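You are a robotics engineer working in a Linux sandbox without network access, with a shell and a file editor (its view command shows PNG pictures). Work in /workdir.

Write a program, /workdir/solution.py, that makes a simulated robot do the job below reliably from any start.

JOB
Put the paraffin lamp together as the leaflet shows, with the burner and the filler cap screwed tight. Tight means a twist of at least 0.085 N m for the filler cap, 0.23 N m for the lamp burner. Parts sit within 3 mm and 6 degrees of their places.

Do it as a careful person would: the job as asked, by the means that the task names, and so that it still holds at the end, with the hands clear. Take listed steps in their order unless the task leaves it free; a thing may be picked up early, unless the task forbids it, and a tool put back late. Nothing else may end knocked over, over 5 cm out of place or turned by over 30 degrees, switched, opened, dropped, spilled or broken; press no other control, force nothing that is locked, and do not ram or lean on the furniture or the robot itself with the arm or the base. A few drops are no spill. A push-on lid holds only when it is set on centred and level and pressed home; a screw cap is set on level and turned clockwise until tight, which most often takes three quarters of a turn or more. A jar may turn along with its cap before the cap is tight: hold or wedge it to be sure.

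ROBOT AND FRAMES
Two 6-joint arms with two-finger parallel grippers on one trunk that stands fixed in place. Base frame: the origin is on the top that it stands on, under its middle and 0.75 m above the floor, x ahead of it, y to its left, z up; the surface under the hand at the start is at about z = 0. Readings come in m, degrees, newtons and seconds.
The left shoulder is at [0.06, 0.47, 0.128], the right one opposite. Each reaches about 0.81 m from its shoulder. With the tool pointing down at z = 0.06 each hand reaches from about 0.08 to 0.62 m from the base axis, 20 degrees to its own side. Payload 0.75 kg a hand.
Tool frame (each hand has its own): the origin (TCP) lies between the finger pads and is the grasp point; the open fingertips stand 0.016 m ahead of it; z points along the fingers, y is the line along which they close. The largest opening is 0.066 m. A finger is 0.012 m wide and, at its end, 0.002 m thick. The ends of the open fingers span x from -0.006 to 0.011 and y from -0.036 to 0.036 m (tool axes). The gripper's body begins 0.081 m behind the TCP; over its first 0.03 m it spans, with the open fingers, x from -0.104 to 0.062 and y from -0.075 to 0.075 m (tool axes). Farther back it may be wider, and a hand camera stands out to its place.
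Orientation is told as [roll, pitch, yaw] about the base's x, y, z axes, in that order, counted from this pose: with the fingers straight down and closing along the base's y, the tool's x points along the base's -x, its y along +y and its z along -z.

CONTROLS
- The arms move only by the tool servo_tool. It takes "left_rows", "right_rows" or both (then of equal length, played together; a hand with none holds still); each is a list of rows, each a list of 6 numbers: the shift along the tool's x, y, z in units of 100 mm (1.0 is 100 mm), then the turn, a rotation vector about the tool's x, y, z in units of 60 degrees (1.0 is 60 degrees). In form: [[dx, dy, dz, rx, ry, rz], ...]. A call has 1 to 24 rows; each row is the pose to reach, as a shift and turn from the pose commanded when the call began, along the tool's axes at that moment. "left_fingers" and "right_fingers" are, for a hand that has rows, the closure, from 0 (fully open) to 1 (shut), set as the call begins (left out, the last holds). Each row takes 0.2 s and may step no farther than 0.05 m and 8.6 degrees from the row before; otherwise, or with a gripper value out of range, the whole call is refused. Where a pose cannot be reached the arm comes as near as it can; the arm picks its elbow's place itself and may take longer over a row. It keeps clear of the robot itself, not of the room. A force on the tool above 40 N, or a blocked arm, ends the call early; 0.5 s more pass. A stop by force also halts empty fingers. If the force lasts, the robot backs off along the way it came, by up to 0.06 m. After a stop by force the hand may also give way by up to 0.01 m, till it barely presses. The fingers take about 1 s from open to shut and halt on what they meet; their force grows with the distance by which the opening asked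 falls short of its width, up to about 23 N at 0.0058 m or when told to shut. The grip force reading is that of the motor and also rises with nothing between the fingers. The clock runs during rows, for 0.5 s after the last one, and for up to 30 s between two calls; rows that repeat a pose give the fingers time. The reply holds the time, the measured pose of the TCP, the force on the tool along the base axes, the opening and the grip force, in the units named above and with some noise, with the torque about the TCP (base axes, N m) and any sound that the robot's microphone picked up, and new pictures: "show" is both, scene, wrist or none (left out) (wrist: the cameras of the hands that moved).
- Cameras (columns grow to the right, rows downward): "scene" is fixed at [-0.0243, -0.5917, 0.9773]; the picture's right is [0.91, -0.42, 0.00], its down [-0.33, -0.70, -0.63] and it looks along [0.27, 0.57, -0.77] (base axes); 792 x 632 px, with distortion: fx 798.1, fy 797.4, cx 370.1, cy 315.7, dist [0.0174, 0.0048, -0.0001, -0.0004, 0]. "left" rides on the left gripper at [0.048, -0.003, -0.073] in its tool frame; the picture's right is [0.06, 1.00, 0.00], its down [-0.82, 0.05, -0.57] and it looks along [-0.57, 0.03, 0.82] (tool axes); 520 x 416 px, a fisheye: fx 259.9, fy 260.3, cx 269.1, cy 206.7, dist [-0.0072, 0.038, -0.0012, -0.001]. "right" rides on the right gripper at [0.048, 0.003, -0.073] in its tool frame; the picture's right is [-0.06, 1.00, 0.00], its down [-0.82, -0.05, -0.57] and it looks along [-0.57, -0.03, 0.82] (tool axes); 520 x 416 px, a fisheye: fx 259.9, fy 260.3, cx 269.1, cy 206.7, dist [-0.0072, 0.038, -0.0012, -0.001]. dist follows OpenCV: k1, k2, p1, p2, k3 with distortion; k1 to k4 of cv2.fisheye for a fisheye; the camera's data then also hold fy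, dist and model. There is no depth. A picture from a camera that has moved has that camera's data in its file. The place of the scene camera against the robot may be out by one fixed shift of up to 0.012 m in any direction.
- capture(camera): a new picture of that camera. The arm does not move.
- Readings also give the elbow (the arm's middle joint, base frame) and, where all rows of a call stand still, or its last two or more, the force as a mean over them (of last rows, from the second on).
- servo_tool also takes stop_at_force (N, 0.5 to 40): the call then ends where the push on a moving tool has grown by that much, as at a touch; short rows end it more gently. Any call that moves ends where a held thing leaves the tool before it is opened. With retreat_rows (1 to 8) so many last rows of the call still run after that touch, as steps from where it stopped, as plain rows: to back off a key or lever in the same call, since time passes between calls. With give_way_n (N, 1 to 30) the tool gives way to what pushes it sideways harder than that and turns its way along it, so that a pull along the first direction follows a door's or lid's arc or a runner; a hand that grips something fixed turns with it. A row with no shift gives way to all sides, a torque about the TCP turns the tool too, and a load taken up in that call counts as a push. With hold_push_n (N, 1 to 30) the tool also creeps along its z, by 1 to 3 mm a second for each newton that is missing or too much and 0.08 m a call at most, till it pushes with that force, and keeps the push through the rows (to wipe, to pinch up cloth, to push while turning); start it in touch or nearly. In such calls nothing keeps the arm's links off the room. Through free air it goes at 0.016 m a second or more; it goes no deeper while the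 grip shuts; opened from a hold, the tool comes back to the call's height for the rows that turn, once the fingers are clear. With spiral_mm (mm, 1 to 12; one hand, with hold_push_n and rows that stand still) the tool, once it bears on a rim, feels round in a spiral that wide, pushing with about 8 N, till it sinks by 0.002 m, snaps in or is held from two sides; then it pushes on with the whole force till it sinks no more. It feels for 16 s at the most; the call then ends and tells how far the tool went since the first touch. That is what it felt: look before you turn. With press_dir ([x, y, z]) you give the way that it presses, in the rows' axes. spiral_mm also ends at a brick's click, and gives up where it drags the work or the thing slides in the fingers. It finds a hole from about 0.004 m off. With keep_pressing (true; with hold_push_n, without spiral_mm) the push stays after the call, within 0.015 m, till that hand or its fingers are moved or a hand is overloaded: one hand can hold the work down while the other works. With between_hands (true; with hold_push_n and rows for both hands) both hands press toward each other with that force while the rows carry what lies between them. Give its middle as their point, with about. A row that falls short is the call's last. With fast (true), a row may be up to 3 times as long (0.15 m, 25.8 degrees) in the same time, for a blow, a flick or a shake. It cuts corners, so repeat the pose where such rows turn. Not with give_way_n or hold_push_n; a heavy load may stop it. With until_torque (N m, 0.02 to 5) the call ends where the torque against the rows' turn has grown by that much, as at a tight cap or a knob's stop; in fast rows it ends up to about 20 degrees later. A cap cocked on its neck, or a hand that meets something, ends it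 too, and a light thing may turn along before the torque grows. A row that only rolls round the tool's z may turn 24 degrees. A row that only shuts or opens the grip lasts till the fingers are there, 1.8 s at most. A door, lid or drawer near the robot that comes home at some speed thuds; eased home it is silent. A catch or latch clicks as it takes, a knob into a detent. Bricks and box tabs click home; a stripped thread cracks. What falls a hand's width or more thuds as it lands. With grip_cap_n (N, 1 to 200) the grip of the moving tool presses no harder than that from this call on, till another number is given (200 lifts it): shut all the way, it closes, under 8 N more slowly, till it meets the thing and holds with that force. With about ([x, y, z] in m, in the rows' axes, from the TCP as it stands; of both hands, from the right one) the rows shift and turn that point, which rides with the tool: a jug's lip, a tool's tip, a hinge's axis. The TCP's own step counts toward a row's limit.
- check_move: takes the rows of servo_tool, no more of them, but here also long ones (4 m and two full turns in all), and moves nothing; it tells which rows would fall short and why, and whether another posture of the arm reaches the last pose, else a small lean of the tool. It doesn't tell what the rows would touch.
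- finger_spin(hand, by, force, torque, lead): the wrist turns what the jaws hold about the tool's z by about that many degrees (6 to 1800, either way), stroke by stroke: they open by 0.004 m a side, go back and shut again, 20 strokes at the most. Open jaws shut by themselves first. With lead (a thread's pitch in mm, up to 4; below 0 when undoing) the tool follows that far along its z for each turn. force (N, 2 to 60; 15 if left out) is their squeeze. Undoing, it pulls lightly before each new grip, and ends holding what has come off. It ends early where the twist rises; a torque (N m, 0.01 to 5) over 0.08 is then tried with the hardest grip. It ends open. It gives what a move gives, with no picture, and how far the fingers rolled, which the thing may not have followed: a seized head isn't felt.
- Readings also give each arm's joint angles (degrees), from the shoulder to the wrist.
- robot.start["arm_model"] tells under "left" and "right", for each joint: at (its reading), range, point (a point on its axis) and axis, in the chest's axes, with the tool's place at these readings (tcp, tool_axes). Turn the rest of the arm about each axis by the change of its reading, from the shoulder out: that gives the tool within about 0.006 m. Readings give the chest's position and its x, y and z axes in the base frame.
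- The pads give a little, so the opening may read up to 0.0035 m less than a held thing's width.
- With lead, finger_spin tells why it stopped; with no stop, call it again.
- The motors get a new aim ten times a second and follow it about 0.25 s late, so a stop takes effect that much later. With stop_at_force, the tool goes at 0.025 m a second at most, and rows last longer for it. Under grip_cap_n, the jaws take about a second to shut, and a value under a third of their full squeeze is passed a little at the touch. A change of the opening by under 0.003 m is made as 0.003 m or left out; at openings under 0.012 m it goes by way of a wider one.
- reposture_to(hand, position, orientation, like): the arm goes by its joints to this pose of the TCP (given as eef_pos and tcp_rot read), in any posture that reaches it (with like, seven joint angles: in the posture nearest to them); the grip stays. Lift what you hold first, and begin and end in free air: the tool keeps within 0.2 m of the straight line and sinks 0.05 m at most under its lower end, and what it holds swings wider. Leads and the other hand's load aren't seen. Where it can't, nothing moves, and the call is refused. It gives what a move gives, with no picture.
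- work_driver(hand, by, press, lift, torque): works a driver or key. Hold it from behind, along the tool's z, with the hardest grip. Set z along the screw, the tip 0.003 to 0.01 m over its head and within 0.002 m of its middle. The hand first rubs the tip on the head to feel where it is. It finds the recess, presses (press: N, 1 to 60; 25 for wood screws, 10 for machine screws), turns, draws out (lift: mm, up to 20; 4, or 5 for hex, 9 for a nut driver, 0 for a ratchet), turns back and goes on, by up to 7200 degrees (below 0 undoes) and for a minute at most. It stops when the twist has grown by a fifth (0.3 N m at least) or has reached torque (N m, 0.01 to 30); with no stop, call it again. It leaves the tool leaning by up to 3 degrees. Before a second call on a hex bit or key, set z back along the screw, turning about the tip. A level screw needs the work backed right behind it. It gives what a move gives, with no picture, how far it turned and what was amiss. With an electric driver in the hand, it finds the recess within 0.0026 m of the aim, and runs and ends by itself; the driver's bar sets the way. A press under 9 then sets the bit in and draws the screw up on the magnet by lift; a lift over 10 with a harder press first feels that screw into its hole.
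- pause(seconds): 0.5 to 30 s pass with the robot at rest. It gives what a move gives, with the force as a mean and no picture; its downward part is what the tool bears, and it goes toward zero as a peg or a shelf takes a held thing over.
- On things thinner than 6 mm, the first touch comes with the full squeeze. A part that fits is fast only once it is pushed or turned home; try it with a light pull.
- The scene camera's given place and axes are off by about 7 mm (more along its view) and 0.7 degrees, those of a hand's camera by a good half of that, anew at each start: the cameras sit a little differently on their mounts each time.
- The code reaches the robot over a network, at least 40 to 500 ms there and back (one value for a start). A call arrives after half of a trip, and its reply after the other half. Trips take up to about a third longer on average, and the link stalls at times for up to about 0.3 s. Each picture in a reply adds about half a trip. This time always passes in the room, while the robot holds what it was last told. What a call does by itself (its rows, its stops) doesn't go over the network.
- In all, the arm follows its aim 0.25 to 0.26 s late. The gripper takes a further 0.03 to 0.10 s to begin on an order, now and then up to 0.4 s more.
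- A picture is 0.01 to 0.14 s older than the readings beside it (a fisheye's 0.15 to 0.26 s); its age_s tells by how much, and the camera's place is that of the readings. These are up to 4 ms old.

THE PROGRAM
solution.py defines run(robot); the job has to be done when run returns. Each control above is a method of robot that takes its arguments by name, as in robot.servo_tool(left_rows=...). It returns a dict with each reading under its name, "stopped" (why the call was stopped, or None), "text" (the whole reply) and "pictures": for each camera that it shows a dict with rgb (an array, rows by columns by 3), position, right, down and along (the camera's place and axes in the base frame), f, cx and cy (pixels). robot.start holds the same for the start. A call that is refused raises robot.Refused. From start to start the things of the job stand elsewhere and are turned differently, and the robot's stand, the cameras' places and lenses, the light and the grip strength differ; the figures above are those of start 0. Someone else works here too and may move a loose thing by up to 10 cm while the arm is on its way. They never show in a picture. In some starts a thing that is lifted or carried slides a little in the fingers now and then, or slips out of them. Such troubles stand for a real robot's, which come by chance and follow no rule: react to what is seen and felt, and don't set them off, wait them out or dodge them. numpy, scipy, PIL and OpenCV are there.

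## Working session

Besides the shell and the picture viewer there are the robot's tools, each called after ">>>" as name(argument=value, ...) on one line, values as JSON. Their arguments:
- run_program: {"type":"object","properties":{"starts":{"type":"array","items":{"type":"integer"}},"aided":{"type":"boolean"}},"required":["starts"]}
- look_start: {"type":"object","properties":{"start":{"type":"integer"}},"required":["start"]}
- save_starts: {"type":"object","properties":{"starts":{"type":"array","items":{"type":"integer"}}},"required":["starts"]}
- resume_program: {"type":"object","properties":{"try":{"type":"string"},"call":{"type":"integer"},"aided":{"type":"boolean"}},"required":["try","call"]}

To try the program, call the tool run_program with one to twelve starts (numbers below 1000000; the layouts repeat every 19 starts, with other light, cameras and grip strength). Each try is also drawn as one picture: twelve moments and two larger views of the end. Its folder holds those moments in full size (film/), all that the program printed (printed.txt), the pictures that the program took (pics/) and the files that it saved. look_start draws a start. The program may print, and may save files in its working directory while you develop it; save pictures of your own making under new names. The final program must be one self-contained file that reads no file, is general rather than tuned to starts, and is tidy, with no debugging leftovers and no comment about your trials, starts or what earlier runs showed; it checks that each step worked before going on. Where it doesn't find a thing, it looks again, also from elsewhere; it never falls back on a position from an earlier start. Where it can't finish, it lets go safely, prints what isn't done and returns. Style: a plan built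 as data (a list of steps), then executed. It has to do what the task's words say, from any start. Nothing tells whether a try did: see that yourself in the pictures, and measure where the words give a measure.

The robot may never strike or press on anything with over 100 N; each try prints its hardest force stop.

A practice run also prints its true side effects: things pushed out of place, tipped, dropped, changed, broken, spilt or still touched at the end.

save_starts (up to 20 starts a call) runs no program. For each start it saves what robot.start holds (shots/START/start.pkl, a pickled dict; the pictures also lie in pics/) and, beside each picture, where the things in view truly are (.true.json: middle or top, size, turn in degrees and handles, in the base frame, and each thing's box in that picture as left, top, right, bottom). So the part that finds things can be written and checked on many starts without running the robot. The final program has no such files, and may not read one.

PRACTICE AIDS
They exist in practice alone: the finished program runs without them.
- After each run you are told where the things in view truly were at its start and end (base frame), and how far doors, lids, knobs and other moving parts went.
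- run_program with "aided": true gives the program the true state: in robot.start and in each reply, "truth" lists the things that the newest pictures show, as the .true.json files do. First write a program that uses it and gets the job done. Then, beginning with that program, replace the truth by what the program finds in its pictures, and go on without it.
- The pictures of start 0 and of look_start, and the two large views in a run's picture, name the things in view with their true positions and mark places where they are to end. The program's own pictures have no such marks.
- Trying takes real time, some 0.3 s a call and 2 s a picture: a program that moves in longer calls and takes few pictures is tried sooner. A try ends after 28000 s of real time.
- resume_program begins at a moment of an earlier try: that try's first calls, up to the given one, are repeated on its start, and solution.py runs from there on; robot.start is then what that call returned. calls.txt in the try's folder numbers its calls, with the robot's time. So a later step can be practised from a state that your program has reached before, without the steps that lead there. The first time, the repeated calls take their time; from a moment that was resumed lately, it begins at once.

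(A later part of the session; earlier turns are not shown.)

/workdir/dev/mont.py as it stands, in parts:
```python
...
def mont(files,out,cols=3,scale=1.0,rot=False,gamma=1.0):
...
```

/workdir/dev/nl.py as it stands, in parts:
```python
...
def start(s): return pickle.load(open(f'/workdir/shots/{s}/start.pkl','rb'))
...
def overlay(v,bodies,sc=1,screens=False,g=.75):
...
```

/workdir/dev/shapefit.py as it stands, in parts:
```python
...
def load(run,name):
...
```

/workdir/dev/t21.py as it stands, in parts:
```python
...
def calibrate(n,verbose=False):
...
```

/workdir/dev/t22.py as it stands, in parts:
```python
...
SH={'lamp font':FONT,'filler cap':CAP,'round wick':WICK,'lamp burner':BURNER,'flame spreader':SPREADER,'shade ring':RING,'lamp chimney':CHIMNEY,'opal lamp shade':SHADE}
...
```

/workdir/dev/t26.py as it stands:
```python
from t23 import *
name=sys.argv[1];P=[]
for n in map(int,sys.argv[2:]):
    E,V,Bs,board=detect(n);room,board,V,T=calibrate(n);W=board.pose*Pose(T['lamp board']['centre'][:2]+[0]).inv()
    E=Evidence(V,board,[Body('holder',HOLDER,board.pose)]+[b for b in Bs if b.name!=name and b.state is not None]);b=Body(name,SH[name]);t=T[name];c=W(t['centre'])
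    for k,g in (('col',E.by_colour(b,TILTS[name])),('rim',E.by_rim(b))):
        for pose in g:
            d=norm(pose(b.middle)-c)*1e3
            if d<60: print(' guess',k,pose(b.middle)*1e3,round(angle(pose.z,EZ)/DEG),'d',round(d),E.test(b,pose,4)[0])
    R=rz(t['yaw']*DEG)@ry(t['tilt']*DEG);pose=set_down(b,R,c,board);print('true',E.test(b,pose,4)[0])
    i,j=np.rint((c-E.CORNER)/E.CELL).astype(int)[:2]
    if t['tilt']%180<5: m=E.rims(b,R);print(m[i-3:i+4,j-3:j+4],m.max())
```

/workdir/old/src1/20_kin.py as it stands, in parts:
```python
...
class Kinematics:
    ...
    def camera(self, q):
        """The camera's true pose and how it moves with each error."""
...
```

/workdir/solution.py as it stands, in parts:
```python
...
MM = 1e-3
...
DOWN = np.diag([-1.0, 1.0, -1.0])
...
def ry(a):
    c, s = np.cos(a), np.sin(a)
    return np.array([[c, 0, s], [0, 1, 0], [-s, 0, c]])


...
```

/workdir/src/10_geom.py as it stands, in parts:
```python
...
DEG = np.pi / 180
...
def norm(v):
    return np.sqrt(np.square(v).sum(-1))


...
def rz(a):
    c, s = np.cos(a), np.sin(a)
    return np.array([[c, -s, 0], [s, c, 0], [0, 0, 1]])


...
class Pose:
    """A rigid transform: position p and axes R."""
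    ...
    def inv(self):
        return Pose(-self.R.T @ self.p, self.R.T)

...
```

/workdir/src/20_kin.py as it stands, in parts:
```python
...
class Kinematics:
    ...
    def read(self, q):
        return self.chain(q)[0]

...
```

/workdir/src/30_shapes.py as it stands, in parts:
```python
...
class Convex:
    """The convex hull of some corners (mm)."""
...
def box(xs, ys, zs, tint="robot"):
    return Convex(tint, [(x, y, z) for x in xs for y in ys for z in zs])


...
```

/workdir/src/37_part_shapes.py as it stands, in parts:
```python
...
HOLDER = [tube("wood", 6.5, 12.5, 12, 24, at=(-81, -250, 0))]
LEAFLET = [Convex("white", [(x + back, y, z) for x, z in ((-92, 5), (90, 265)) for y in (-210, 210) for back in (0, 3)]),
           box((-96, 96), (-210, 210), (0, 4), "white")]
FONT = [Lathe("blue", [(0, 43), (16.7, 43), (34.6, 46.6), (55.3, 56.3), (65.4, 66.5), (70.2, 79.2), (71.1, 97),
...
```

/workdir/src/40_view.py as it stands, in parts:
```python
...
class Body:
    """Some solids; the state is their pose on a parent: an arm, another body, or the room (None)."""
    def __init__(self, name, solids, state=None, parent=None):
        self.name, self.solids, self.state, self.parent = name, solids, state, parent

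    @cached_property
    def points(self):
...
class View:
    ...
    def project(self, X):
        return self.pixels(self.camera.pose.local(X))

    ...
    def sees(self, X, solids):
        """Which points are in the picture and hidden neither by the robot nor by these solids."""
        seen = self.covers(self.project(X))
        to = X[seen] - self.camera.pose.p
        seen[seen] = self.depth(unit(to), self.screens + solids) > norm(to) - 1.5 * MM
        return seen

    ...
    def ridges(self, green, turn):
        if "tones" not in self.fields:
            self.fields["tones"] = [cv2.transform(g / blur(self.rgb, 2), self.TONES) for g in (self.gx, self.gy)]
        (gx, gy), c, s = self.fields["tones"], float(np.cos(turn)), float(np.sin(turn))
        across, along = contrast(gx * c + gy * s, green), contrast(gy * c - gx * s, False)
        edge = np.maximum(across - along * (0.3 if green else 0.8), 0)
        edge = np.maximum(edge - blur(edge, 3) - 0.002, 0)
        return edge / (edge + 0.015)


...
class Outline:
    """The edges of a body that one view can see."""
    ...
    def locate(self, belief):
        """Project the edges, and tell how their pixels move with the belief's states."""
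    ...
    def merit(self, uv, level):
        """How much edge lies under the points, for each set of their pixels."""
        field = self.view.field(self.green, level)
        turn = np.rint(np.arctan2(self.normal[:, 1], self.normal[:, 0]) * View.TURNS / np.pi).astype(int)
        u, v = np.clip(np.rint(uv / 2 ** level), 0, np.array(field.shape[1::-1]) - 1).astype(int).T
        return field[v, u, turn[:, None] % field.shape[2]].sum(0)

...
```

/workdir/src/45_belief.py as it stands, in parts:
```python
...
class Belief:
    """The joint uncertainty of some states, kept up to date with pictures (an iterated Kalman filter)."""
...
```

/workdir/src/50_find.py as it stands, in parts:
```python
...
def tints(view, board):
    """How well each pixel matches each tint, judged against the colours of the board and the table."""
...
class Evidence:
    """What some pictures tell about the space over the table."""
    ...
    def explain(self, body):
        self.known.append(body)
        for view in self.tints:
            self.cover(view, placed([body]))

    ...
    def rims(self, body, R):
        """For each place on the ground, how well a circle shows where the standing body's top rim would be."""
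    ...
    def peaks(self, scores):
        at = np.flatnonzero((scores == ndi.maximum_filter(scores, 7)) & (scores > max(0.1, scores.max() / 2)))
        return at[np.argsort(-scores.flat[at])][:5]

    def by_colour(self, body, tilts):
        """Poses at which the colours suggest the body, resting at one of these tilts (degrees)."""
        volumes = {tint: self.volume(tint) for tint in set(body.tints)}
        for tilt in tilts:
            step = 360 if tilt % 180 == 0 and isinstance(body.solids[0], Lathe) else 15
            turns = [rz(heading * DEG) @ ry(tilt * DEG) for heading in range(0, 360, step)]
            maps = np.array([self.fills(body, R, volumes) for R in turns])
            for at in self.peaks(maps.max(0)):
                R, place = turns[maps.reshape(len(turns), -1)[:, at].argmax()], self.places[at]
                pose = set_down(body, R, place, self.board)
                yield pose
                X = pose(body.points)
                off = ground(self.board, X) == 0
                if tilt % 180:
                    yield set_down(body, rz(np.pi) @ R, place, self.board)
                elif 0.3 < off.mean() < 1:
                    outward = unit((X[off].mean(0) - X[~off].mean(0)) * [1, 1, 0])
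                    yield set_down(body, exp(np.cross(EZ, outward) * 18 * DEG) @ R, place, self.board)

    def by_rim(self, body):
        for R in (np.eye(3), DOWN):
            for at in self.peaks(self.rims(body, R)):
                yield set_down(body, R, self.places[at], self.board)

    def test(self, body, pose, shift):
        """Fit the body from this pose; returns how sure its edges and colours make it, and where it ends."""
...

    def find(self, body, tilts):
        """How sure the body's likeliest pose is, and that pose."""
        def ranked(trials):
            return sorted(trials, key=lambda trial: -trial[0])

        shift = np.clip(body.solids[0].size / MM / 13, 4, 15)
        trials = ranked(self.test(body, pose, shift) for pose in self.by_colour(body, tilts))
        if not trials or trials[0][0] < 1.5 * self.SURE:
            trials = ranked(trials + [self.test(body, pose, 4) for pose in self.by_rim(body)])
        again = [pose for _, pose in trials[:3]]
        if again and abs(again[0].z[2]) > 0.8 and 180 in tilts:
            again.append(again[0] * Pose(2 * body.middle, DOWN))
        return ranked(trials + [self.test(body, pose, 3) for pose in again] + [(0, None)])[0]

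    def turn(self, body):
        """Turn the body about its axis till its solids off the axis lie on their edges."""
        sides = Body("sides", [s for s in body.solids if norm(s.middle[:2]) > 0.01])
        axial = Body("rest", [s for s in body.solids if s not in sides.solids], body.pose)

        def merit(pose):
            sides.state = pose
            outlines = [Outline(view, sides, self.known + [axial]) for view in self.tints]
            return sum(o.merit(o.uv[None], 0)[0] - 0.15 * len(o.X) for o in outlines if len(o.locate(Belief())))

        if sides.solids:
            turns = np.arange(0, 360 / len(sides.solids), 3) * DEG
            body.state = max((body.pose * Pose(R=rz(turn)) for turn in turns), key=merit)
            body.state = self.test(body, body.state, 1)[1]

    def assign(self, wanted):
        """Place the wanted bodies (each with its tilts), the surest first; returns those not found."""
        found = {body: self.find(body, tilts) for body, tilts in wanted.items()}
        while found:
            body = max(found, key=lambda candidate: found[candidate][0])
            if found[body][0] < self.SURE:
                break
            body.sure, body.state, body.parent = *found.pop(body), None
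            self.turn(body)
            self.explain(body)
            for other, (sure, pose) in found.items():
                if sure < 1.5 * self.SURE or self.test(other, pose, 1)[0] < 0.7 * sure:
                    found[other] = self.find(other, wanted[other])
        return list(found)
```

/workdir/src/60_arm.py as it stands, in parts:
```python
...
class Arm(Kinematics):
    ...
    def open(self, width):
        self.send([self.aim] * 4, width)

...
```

```bash
cd /workdir && cat > dev/t29.py <<'E'
from t23 import *
from scipy.optimize import minimize
D=[]
for n in (0,2,4,7,8,9,11,12,15,17):
    room,board,V,T=calibrate(n);W=board.pose*Pose(T['lamp board']['centre'][:2]+[0]).inv();t=T['paraffin lamp leaflet']
    D.append((V[1:5],W*Pose(t['centre'][:2]+[0],rz((t['yaw']+90)*DEG))))
def merit(p,lv):
    x0,z0,x1,z1,w=p;sh=[Convex("white", [(x + back, y, z) for x, z in ((x0,z0),(x1,z1)) for y in (-w, w) for back in (0, 3)])];m=0
    for V,pose in D:
        for v in V:
            o=Outline(v,Body('l',sh,pose),[],6)
            if len(o.X): o.locate(Belief());m+=o.merit(o.uv[None],lv)[0]
    return -m
p=np.array([-92,5,90,265,210.])
for lv in (1,0):
  for it in range(2):
    for i in range(5):
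        ds=np.arange(-12,13,2) if lv else np.arange(-3,4);ms=[merit(p+np.eye(5)[i]*d,lv) for d in ds];p[i]+=ds[np.argmin(ms)]
        if it==1 and lv: print(i,np.round(ms))
    print(p,min(ms))
E
sed -i "s/\[Body('holder',HOLDER,board.pose)\]+\[b for b in Bs/[k for k in E.known[:2]]+[b for b in Bs/" dev/t26.py
export OMP_NUM_THREADS=1; (python3 dev/t29.py > tmp/o1.txt 2>&1 &  python3 dev/t26.py 'lamp chimney' 5 > tmp/o2.txt 2>&1; wait); cat tmp/o1.txt tmp/o2.txt
```

```text
[-94.   5.  78. 263. 216.] -2520.051
0 [-1616. -1666. -1778. -1999. -2268. -2471. -2520. -2412. -2206. -2011. -1913. -1879. -1865.]
1 [-1846. -1968. -2106. -2255. -2405. -2493. -2520. -2485. -2388. -2228. -2068. -1953. -1889.]
2 [-2640. -2629. -2596. -2590. -2562. -2546. -2520. -2501. -2468. -2430. -2405. -2355. -2317.]
3 [-2196. -2215. -2260. -2323. -2392. -2501. -2640. -2693. -2656. -2526. -2403. -2313. -2282.]
4 [-2108. -2111. -2201. -2387. -2595. -2723. -2693. -2542. -2397. -2254. -2154. -2092. -2051.]
[-94.   5.  66. 265. 214.] -2722.737
[-94.   5.  63. 267. 214.] -2340.9583
[-94.   5.  60. 267. 214.] -2470.4553
leaf (12, array([-2.34, -5.83]), 1) 5 50s font 20 d2 t0 y0 | shad 19 d1 t1 | ring 24 d2 t1 y1 | burn 13 d1 t0 | MISS lamp chimney | wick 10 d2 t1 | spre 10 d1 t0 | cap 8 d1 t0
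 guess col [590.     5.    26.69] 96 d 18 -2.071676426733058
 guess col [590.     5.    26.69] 96 d 18 -1.119707852350665
 guess col [570.     5.    26.69] 96 d 37 -1.2327949108133438
 guess col [570.     5.    26.69] 96 d 37 0.995275133905817
 guess col [595.  20.  67.] 180 d 44 -1.7863844227998331
 guess col [590. -20.  67.] 180 d 54 -1.0454575853950268
 guess col [630. -15.  67.] 180 d 54 -0.6679537830035154
true -2.1203744418888997
```

```bash
cd /workdir && python3 - <<'E'
s=open('src/37_part_shapes.py').read()
s=s.replace("((-92, 5), (90, 265)) for y in (-210, 210)","((-94, 5), (57, 268)) for y in (-214, 214)").replace('box((-96, 96), (-210, 210), (0, 4), "white")','box((-96, 96), (-214, 214), (0, 4), "white")')
open('src/37_part_shapes.py','w').write(s)
E
cat > dev/t30.py <<'E'
from t23 import *
name=sys.argv[1];n=int(sys.argv[2]);P=[]
room,board,V,T=calibrate(n);W=board.pose*Pose(T['lamp board']['centre'][:2]+[0]).inv()
E=Evidence(V,board,[]);lf=Body('leaflet',LEAFLET);E.assign({lf:[0]});print(lf.sure);b=Body(name,SH[name]);c=W(T[name]['centre']);print(c,T[name])
G=[p for p in E.by_colour(b,[96]) if norm(p(b.middle)-c)<.05]
for p in G: print(p(b.middle),p.z,E.test(b,p,6)[0],E.test(b,p,10)[0])
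b.state=G[0]
for v in V[1:]:
    if v not in E.tints or not v.sees(c[None],[])[0]: continue
    u=v.project(c);s=v.f[0]/norm(c-v.camera.pose.p)*.11
    M=np.array([[s/160,0,u[0]-s],[0,s/160,u[1]-s]]);f=lambda x:cv2.warpAffine(x,M,(320,320),flags=cv2.WARP_INVERSE_MAP|cv2.INTER_LINEAR)
    a=overlay(v,[b]);a=a[::-1,::-1].copy() if v.fisheye else a
    P+=[f(a),f(np.uint8(255*np.dstack([E.tints[v][b.solids[0].tint],E.tints[v]['plain']*.4,~E.open[v]*.6])))]
mont(P,'/workdir/tmp/a.png',4)
E
python3 dev/t30.py 'lamp chimney' 5 && echo ok
```

```text
15.749545197283483
[0.61 0.01 0.03] {'name': 'lamp chimney', 'centre': [0.601, 0.009, 0.026], 'size': [0.058, 0.055, 0.134], 'yaw': -88.0, 'tilt': 96, 'foot_top_z': [-0.008, 0.06]}
[0.59 0.01 0.03] [-0.86  0.5  -0.1 ] -2.0301504130083527 0.48144887853818213
[0.59 0.01 0.03] [ 0.86 -0.5  -0.1 ] -1.7159752125656846 -0.12138932397063959
[0.61 0.01 0.03] [-0.99  0.   -0.1 ] 2.753983858225787 4.289665487177716
[0.61 0.01 0.03] [ 0.99 -0.   -0.1 ] 10.58090863066469 10.392140930579325
[0.57 0.01 0.03] [ 0.96  0.26 -0.1 ] -1.4296309749730134 10.894333400389447
[0.57 0.01 0.03] [-0.96 -0.26 -0.1 ] 1.0991849385856514 2.2478899465457887
ok
```

```bash
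cd /workdir && python3 - <<'E'
s=open('src/50_find.py').read()
a=s.index('        shift = np.clip(body.solids[0].size');b=s.index('        again = ')
s=s[:a]+'''        shift = np.clip(body.solids[0].size / MM / 13, 4, 15)
        trials = [self.test(body, body.pose, 3) if body.state else (0, None)]
        if trials[0][0] > 1.5 * self.SURE:
            return trials[0]
        guesses = list(self.by_colour(body))
        trials = ranked(trials + [self.test(body, pose, shift) for pose in guesses])
        if trials[0][0] < 1.5 * self.SURE:
            trials = ranked(trials + [self.test(body, pose, 2 * shift) for pose in guesses]
                            + [self.test(body, pose, 4) for pose in self.by_rim(body)])
'''+s[b:]
s=s.replace("again = [pose for _, pose in trials[:3]]","again = [pose for _, pose in trials[:3] if pose]").replace("180 in tilts","180 in body.tilts").replace(" + [(0, None)])[0]",")[0]")
s=s.replace("def find(self, body, tilts)","def find(self, body)").replace("def by_colour(self, body, tilts)","def by_colour(self, body)").replace("resting at one of these tilts (degrees)","in one of the ways that it can rest").replace("for tilt in tilts:","for tilt in body.tilts:")
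s=s.replace('''        for R in (np.eye(3), DOWN):
            for at in self.peaks(self.rims(body, R)):''','''        for R in (ry(tilt * DEG) for tilt in body.tilts if tilt % 180 == 0 and body.round):
            for at in self.peaks(self.rims(body, R)):''').replace("isinstance(body.solids[0], Lathe)","body.round")
a=s.index('    def assign')
s=s[:a]+'''    def assign(self, wanted):
        """Place the wanted bodies, the surest first; those that aren't found are left without a pose."""
        found = {body: self.find(body) for body in wanted}
        while found and max(sure for sure, _ in found.values()) > self.SURE:
            body = max(found, key=lambda candidate: found[candidate][0])
            body.state, body.parent = found.pop(body)[1], None
            self.turn(body)
            self.explain(body)
            for other, (sure, pose) in found.items():
                if sure > self.SURE and self.test(other, pose, 1)[0] < 0.7 * sure:
                    found[other] = self.find(other)
        if 0 < len(found) < len(wanted):
            return self.assign(list(found))
        for body in found:
            body.state = body.parent = None
'''
s=s.replace("turns = np.arange(0, 360 / len(sides.solids), 3) * DEG","turns = np.arange(0, 360, 4) * DEG")
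open('src/50_find.py','w').write(s)
s=open('src/40_view.py').read()
s=s.replace("        return edge / (edge + 0.015)","        return np.uint8(255 * edge / (edge + 0.015))").replace("field.shape[2]].sum(0)","field.shape[2]].sum(0) / 255")
s=s.replace("        self.name, self.solids, self.state, self.parent = name, solids, state, parent\n","        self.name, self.solids, self.state, self.parent = name, solids, state, parent\n        self.round = all(isinstance(solid, Lathe) for solid in solids[:1])\n")
open('src/40_view.py','w').write(s)
E
cat dev/x_com.py dev/x2.py dev/x3.py; python3 -c "
import pickle;s=pickle.load(open('shots/0/start.pkl','rb'));print(s['arm_model']['left']['range'],s['arm_model']['right']['range'])"; ls runs/*start0/solution.py 2>/dev/null | head -3; ls runs/016_start0 runs/010_start0
```

```text
def look_pose(A,target,head,pitch,dist,up=10):
    d=rz(head*DEG)@ry(pitch*DEG)@EX
    R=tool_axes(head*DEG,(55-pitch+up)*DEG)
    m=A.kin.camera_mount();return Pose(np.array(target)-d*dist-R@m.p,R)
def setup(robot):
    L=Arm(robot,'left');R=Arm(robot,'right');ARMS.extend([L,R])
    for A in ARMS: A.kin.errors=np.array(CAL0[A.h]);A.sync()
    return L,R
def az(A,p): return np.arctan2(*(np.array(p)-A.kin.shoulder)[1::-1])
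def tru(r,name):
    t=[t for t in r.get('truth',[]) if name in t['name']]
    return t and {k:t[0][k] for k in ('centre','yaw','tilt','foot_top_z')}
def rep(A,tag=''):
    r=A.r;h=A.h;T=A.pose()
    print(tag,'t',r['clock'],'p',np.round(T.p*1e3,1),'lag',np.round((A.qc-A.q)/DEG,1)[:5],np.round((A.qc-A.q)[5]/DEG,2),'F',r.get(h+'_mean force',r[h+'_ft_force']),'M',r[h+'_moment'],'op',r[h+'_opening'],r[h+'_gripper_force'],'j6 %.1f'%(A.q[5]/DEG),r['stopped'] or '',[l for l in r['text'].split('\n') if not l.startswith(('left_','right_','chest','clock')) and 'joints allow' not in l])
def pick(A,top,dz,cap,spin=0,hi=.21,op=0):
    G=Pose(np.array(top)-[0,0,dz],tool_axes(az(A,top),0,spin*DEG))
    H=Pose([top[0],top[1],hi],G.R)
    if A.line(H,fingers=op) is None: A.line(Pose(H.p,tool_axes(az(A,top),20*DEG,spin*DEG)),fingers=op)
    P=G.shifted([0,0,dz+.025]);A.line(P);A.settle(P)
    A.line(G,v=.008,learn=False);A.settle(G)
    A.grip(1,8,grip_cap_n=cap);rep(A,'gripped');T=A.pose()
    A.line(G.shifted([0,0,.03]),v=.01)
    if A.line(H) is None: A.line(Pose(H.p,tool_axes(az(A,top),20*DEG,spin*DEG)))
    return T
def run(robot):
    np.set_printoptions(suppress=True,linewidth=200)
    try: go(robot)
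    finally: pickle.dump(LOG,open('log.pkl','wb'))
import pickle
def roll(A,by,step=8,hold=1,**k):
    n=int(np.ceil(abs(by)/step));q0=A.qc.copy()
    return A.send([q0+np.eye(6)[5]*-by*DEG*(i+1)/n for i in range(n)]+[q0+np.eye(6)[5]*-by*DEG]*hold,**k)
def put(A,G,hi=.21,op=0):
    H=Pose([G.p[0],G.p[1],hi],G.R)
    if A.line(H) is None: A.line(Pose(H.p,tool_axes(az(A,G.p),20*DEG,0)))
    A.line(G.shifted([0,0,.015]));A.line(G.shifted([0,0,-.001]),v=.004,learn=False);A.grip(op);A.line(G.shifted([0,0,.04]),v=.01)
    if A.line(H) is None: A.line(Pose(H.p,tool_axes(az(A,G.p),20*DEG,0)))
KJ=np.array([2.5,4,5.5,1.2,2,.25])/DEG
def push(A,F,n=4,q=None):
    q=A.q if q is None else q
    T,at,ax=A.kin.chain(q);tau=np.cross(ax,T.p-at)@np.array([0,0,-F]);b,d=A.band(q)
    qc=q-b-A.bias+tau/KJ+d*np.clip(tau/.5,-1,1);qc[5]=A.qc[5];q0=A.qc.copy()
    return A.send([q0+(qc-q0)*min(1,(i+1)/n) for i in range(n+2)])
TIP=np.array([2.7,0,13])*MM
def at_tip(p,R): return Pose(np.array(p)-R@TIP,R)
def lpick(A,p,R,cap,op=0,up=.12):
    G=at_tip(p,R);A.line(G.shifted([0,0,up]),fingers=op);P=G.shifted(-G.z*.03);A.line(P);A.settle(P)
    A.line(G,v=.008,learn=False);A.settle(G);A.shot('around')
    A.grip(1,8,grip_cap_n=cap);rep(A,'gripped');T=A.pose()
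    A.line(G.shifted([0,0,.03]),v=.01);A.shot('lifted');A.line(G.shifted([0,0,up]));return T
def lower(A,B,T,name,dzs):
    A.line(T.shifted([0,0,.015]));A.line(T.shifted([0,0,.004]),v=.01);A.settle(T.shifted([0,0,.004]));rep(A,'over');r=B.shot(name+' over');print(tru(r,name));A.shot(name+' own')
    for dz in dzs:
        A.line(T.shifted([0,0,dz*MM]),v=.003,learn=False,hold=2);rep(A,'dz%d'%dz);r=B.shot(name+' dz%d'%dz);print(tru(r,name))
def go(robot):
    L,R=setup(robot)
    N=np.array([.29,.038,.133])
    R.line(Pose([.38,-.2,.24],tool_axes(50*DEG,40*DEG)))
    R.line(look_pose(R,N,80,8,.21,0));R.shot('neck')
    L.line(Pose([.3,.3,.27],tool_axes(-30*DEG,10*DEG)))
    pick(L,[.224,.424,.026],-.005,12,op=.3)
    A0=tool_axes(-70*DEG,0,0)
    L.line(Pose([.29,.2,.25],tool_axes(-60*DEG,0,0)))
    T=Pose(N+[0,0,.019+.05],A0);L.line(T)
    T=Pose(N+[0,0,.019+.004],A0);L.line(T,v=.01);L.settle(T);rep(L,'over');r=R.shot('over');print(tru(r,'cap'));L.shot('own over')
    for dz in (0,-2,-4,-6,-8,-10,-12):
        T=Pose(N+[0,0,.019+dz*MM],A0);L.line(T,v=.002,learn=False,hold=3);rep(L,'dz%d'%dz);r=R.shot('dz%d'%dz);print(tru(r,'cap'))
def go(robot):
    L,R=setup(robot)
    F=np.array([.29,.089,.177]);rep(R,'begin')
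    T=R.pose();R.line(T.shifted([0,0,.002]));R.settle(T.shifted([0,0,.002]));t=tru(L.shot('ring high'),'ring');print(t)
    T=R.pose().shifted(np.r_[F[:2],.170+.016]-t['centre'])
    lower(R,L,T,'ring',(-3,-8,-13,-16,-19))
    R.line(R.pose());R.grip(.6,4);R.line(R.pose().shifted([0,-.01,.04]),v=.01);r=L.shot('ring done');print(tru(r,'ring'))
    R.line(Pose([.3,-.1,.28],tool_axes(70*DEG,35*DEG)),fingers=0);R.line(look_pose(R,F,75,8,.27,0))
    L.line(Pose([.2,.3,.25],tool_axes(-60*DEG,20*DEG)))
    p=np.array([.145,.314,.134-.02]);lpick(L,p,tool_axes(az(L,p),10*DEG),12,up=.09)
    L.line(Pose([.18,.28,.35],tool_axes(-60*DEG,10*DEG)))
    T=at_tip([.29,.089,.192+.114],tool_axes(az(L,F),10*DEG));L.line(T.shifted([0,0,.02]))
    lower(L,R,T,'chimney',(-8,-18,-25,-32,-37,-40))
    L.line(L.pose());L.grip(0,5);L.line(L.pose().shifted([0,0,.04]),v=.01);r=R.shot('chimney done');print(tru(r,'chimney'))
    L.line(Pose([.25,.3,.3],tool_axes(-40*DEG,25*DEG)))
    p=np.array([.38,.36,.092-.008]);lpick(L,p,tool_axes(az(L,p),25*DEG),200,up=.1)
    L.line(Pose([.27,.3,.40],tool_axes(-45*DEG,25*DEG)))
    T=at_tip([.29,.089,.29+.072],tool_axes(az(L,F),25*DEG));L.line(T.shifted([0,0,.025]))
    lower(L,R,T,'opal',(-20,-50,-80,-100,-110,-116,-120))
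    L.line(L.pose());L.grip(0,4);L.line(L.pose().shifted([0,0,.06]),v=.01);r=R.shot('opal done');print(tru(r,'opal'))
    L.line(Pose([.25,.3,.33],tool_axes(-40*DEG,25*DEG)))
[[-175.0, 175.0], [-104.0, 70.0], [0.0, 0.0], [2.0, 178.0], [-175.0, 175.0], [-105.0, 126.0], [-175.0, 175.0]] [[-175.0, 175.0], [-104.0, 70.0], [0.0, 0.0], [2.0, 178.0], [-175.0, 175.0], [-105.0, 126.0], [-175.0, 175.0]]
runs/003_start0/solution.py
runs/004_start0/solution.py
runs/005_start0/solution.py
runs/010_start0:
calls.txt
film
film.png
log.pkl
pics
printed.txt
solution.py

runs/016_start0:
calls.txt
film
film.png
log.pkl
pics
printed.txt
solution.py
```

```bash
cd /workdir && for r in 008 009 011; do echo == $r; sed -n '/^def go(robot)/,$p' runs/${r}_start0/solution.py | head -40; tail -n 14 runs/${r}_start0/printed.txt | cut -c1-260; done
```

```text
== 008
def go(robot):
    L,R=setup(robot)
    rep(L,'begin')
    for i in range(3):
        r=robot.finger_spin(hand='left',by=360,force=15,torque=.12,lead=2.5);L.take(r);rep(L,'spin');r=R.shot('spin');print(tru(r,'cap'),tru(r,'font'))
begin t 51.0 p [289.7  37.6 142.2] lag [ 0.   -0.   -0.03 -0.    0.04  0.  ] F [-0.3, 1.0, 6.9] M [0.04, 0.07, -0.01] op 0.0241 9.7 j6 -11.8  []
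spin t 72.2 p [284.8  35.7 145.8] lag [ -0.26   0.27   0.21  -0.87  -0.4  161.61] F [-2.48, 4.83, -2.34] M [-0.19, -0.03, 0.03] op 0.0 18.0 j6 -173.4 the grip shut on nothing ['fingers rolled: 97.0', 'strokes: 2', 'stopped: the grip shut on nothing']
{'centre': [0.276, 0.06, 0.131], 'yaw': -128.0, 'tilt': 0, 'foot_top_z': [0.124, 0.138]} {'centre': [0.294, 0.109, 0.095], 'yaw': -110.0, 'tilt': 0, 'foot_top_z': [0.012, 0.177]}
spin t 74.6 p [284.9  35.6 146. ] lag [ -0.25   0.24   0.29  -0.87  -0.46 161.61] F [-1.6, 3.14, -1.4] M [-0.07, 0.03, 0.0] op 0.0 18.1 j6 -173.4 the jaws are shut, and hold nothing ['fingers rolled: 0.0', 'strokes: 0', 'stopped: the jaws are shut, and hold no
{'centre': [0.276, 0.06, 0.131], 'yaw': -128.0, 'tilt': 0, 'foot_top_z': [0.124, 0.138]} {'centre': [0.294, 0.109, 0.095], 'yaw': -110.0, 'tilt': 0, 'foot_top_z': [0.012, 0.177]}
spin t 76.9 p [284.9  35.5 146.1] lag [ -0.26   0.22   0.34  -0.87  -0.49 161.6 ] F [-1.01, 2.21, -0.71] M [-0.08, -0.01, -0.01] op 0.0 17.6 j6 -173.4 the jaws are shut, and hold nothing ['fingers rolled: 0.0', 'strokes: 0', 'stopped: the jaws are shut, and ho
{'centre': [0.276, 0.06, 0.131], 'yaw': -128.0, 'tilt': 0, 'foot_top_z': [0.124, 0.138]} {'centre': [0.294, 0.109, 0.095], 'yaw': -110.0, 'tilt': 0, 'foot_top_z': [0.012, 0.177]}
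== 009
def go(robot):
    L,R=setup(robot)
    N=np.array([.29,.038,.133])
    rep(L,'begin');op=1-.034/.0661
    for i in range(7):
        L.grip(op,3)
        T=Pose(N+[0,0,.0105],tool_axes(-50*DEG,0,0));L.line(T);L.settle(T,n=2)
        L.grip(1,5,grip_cap_n=12);rep(L,'grip')
        for j in range(4):
            roll(L,20,hold=3);rep(L,'  roll')
        r=R.shot('spin');print(tru(r,'cap'),tru(r,'font'))
settle [2.3 1.5 1.9]
grip t 147.1 p [288.7  37.8 142. ] lag [-0.27 -2.54  0.13 -0.19 -0.22  0.09] F [3.81, -9.72, 0.34] M [0.18, 0.03, -0.02] op 0.0241 11.0 j6 8.2  []
  roll t 149.0 p [288.7  38.1 142.2] lag [-0.24 -2.41 -0.05 -0.22 -0.09 -0.48] F [0.07, -2.32, -1.25] M [-0.3, -0.06, 0.03] op 0.0241 10.9 j6 -11.2  []
  roll t 150.8 p [288.8  38.3 142.3] lag [-0.2  -2.32 -0.18 -0.25  0.03 -0.24] F [3.41, -8.88, -0.07] M [0.13, -0.03, 0.03] op 0.0238 10.5 j6 -31.4  []
  roll t 152.7 p [289.   38.4 142.1] lag [-0.2  -2.36 -0.15 -0.21 -0.   -0.24] F [2.76, -7.72, -0.22] M [0.14, 0.03, 0.03] op 0.0238 10.2 j6 -51.4  []
  roll t 154.5 p [289.   38.5 142.1] lag [-0.19 -2.32 -0.21 -0.22  0.05 -0.23] F [2.8, -8.28, -0.27] M [0.14, -0.02, 0.03] op 0.0238 10.5 j6 -71.4  []
{'centre': [0.289, 0.038, 0.131], 'yaw': -58.0, 'tilt': 0, 'foot_top_z': [0.124, 0.138]} {'centre': [0.289, 0.09, 0.095], 'yaw': -91.0, 'tilt': 0, 'foot_top_z': [0.012, 0.177]}
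settle [1.  1.  1.2]
grip t 165.1 p [288.   38.3 142.7] lag [-0.07 -2.2  -0.49  0.01  0.18  0.04] F [2.81, -5.64, -0.11] M [0.05, -0.01, 0.03] op 0.0238 11.3 j6 8.7  []
  roll t 167.0 p [288.1  38.5 142.7] lag [-0.01 -2.14 -0.59 -0.1   0.27 -0.19] F [2.02, -4.29, 0.14] M [0.06, -0.05, 0.07] op 0.0238 10.8 j6 -11.1  []
  roll t 168.8 p [288.1  38.7 142.7] lag [ 0.02 -2.14 -0.59 -0.13  0.21 -0.27] F [2.13, -5.06, -0.24] M [0.01, -0.05, 0.01] op 0.0238 11.1 j6 -31.0  []
  roll t 170.7 p [288.1  38.7 142.7] lag [ 0.02 -2.13 -0.6  -0.12  0.23 -0.27] F [0.09, -0.7, -1.98] M [-0.13, -0.1, 0.05] op 0.0238 11.3 j6 -51.0  []
  roll t 172.5 p [287.9  38.8 142.7] lag [ 0.   -2.15 -0.58 -0.13  0.15 -0.18] F [1.81, -4.33, -0.35] M [-0.03, -0.05, 0.03] op 0.0238 11.2 j6 -71.1  []
{'centre': [0.288, 0.038, 0.13], 'yaw': -140.0, 'tilt': 0, 'foot_top_z': [0.123, 0.137]} {'centre': [0.289, 0.09, 0.095], 'yaw': -91.0, 'tilt': 0, 'foot_top_z': [0.012, 0.177]}
== 011
def go(robot):
    L,R=setup(robot)
    N=np.array([.289,.038,.133])
    rep(L,'begin');op=1-.036/.0661
    for cap in (16,200):
        L.grip(op,3)
        T=Pose(N+[0,0,.0085],tool_axes(-60*DEG,0,0));L.line(T);L.settle(T,n=2)
        L.grip(1,6,grip_cap_n=cap);rep(L,'grip')
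        for j in range(8):
            roll(L,3,hold=2);rep(L,'  roll')
        r=R.shot('spin');print(tru(r,'cap'),tru(r,'font'))
    L.grip(op,3);L.line(T.shifted([0,0,.1]))
    L.line(Pose([.3,.3,.27],tool_axes(-30*DEG,10*DEG)))
    G=pick(L,[.223,.332,.065],.002,10,op=.2)
    F=np.array([.29,.09,.177]);A0=tool_axes(-60*DEG,0,0)
    T=Pose(F+[0,0,.051+.03],A0);L.line(Pose([.25,.25,.27],A0));L.line(T)
    T=Pose(F+[0,0,.051+.004],A0);L.line(T,v=.01);L.settle(T);rep(L,'over');r=R.shot('over');print(tru(r,'wick'),tru(r,'font'));L.shot('own over')
    for dz in (-3,-10,-20,-30,-40,-48,-52,-56,-60,-64):
        T=Pose(F+[0,0,.051+dz*MM],A0);L.line(T,v=.003,learn=False,hold=2);rep(L,'dz%d'%dz);r=R.shot('dz%d'%dz);print(tru(r,'wick'))
dz-30 t 349.2 p [289.6  90.2 198.3] lag [-0.1 -2.1 -0.3 -0.2 -0.1] -0.23 F [6.15, -11.1, 3.3] M [0.19, 0.16, 0.03] op 0.0287 8.3 j6 -4.6  []
{'centre': [0.29, 0.089, 0.174], 'yaw': -15.0, 'tilt': 0, 'foot_top_z': [0.147, 0.2]}
dz-40 t 351.3 p [289.8  90.1 189.6] lag [-0.1 -0.2  0.  -0.2 -0.3] -0.21 F [-0.95, -1.72, 4.95] M [0.21, 0.15, 0.0] op 0.0287 8.7 j6 -4.6  []
{'centre': [0.291, 0.089, 0.165], 'yaw': -15.0, 'tilt': 0, 'foot_top_z': [0.138, 0.191]}
dz-48 t 353.4 p [289.7  89.8 181.1] lag [ 0.1 -0.2 -0.  -0.  -0.2] -0.15 F [0.73, -1.63, 3.84] M [0.17, 0.19, 0.04] op 0.0287 7.9 j6 -4.7  []
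{'centre': [0.291, 0.089, 0.156], 'yaw': -16.0, 'tilt': 0, 'foot_top_z': [0.13, 0.183]}
dz-52 t 355.0 p [289.8  89.7 176.3] lag [-0.2 -0.2 -0.2  0.2  0. ] -0.13 F [0.5, -2.08, 4.21] M [0.24, 0.13, 0.03] op 0.0287 8.2 j6 -4.7  []
{'centre': [0.291, 0.089, 0.152], 'yaw': -16.0, 'tilt': 0, 'foot_top_z': [0.125, 0.178]}
dz-56 t 356.7 p [290.   89.5 173.4] lag [-0.2 -0.2  0.   0.2 -0.2] -0.13 F [0.42, -1.13, 4.41] M [0.28, 0.11, 0.04] op 0.0287 8.1 j6 -4.7  []
{'centre': [0.291, 0.089, 0.149], 'yaw': -16.0, 'tilt': 0, 'foot_top_z': [0.122, 0.175]}
dz-60 t 358.4 p [290.   89.4 171.3] lag [-0.2 -0.1  0.3  0.1 -0.4] 0.02 F [1.39, -4.86, 13.8] M [0.33, 0.09, -0.01] op 0.0287 8.5 j6 -4.8  []
{'centre': [0.291, 0.089, 0.147], 'yaw': -16.0, 'tilt': 0, 'foot_top_z': [0.12, 0.173]}
dz-64 t 360.2 p [290.   89.4 171.3] lag [-0.1  0.2  0.5 -0.1 -0.6] 0.29 F [1.23, -3.57, 16.68] M [0.24, 0.12, -0.05] op 0.0287 8.5 j6 -4.8  []
{'centre': [0.291, 0.089, 0.147], 'yaw': -16.0, 'tilt': 0, 'foot_top_z': [0.12, 0.173]}
```

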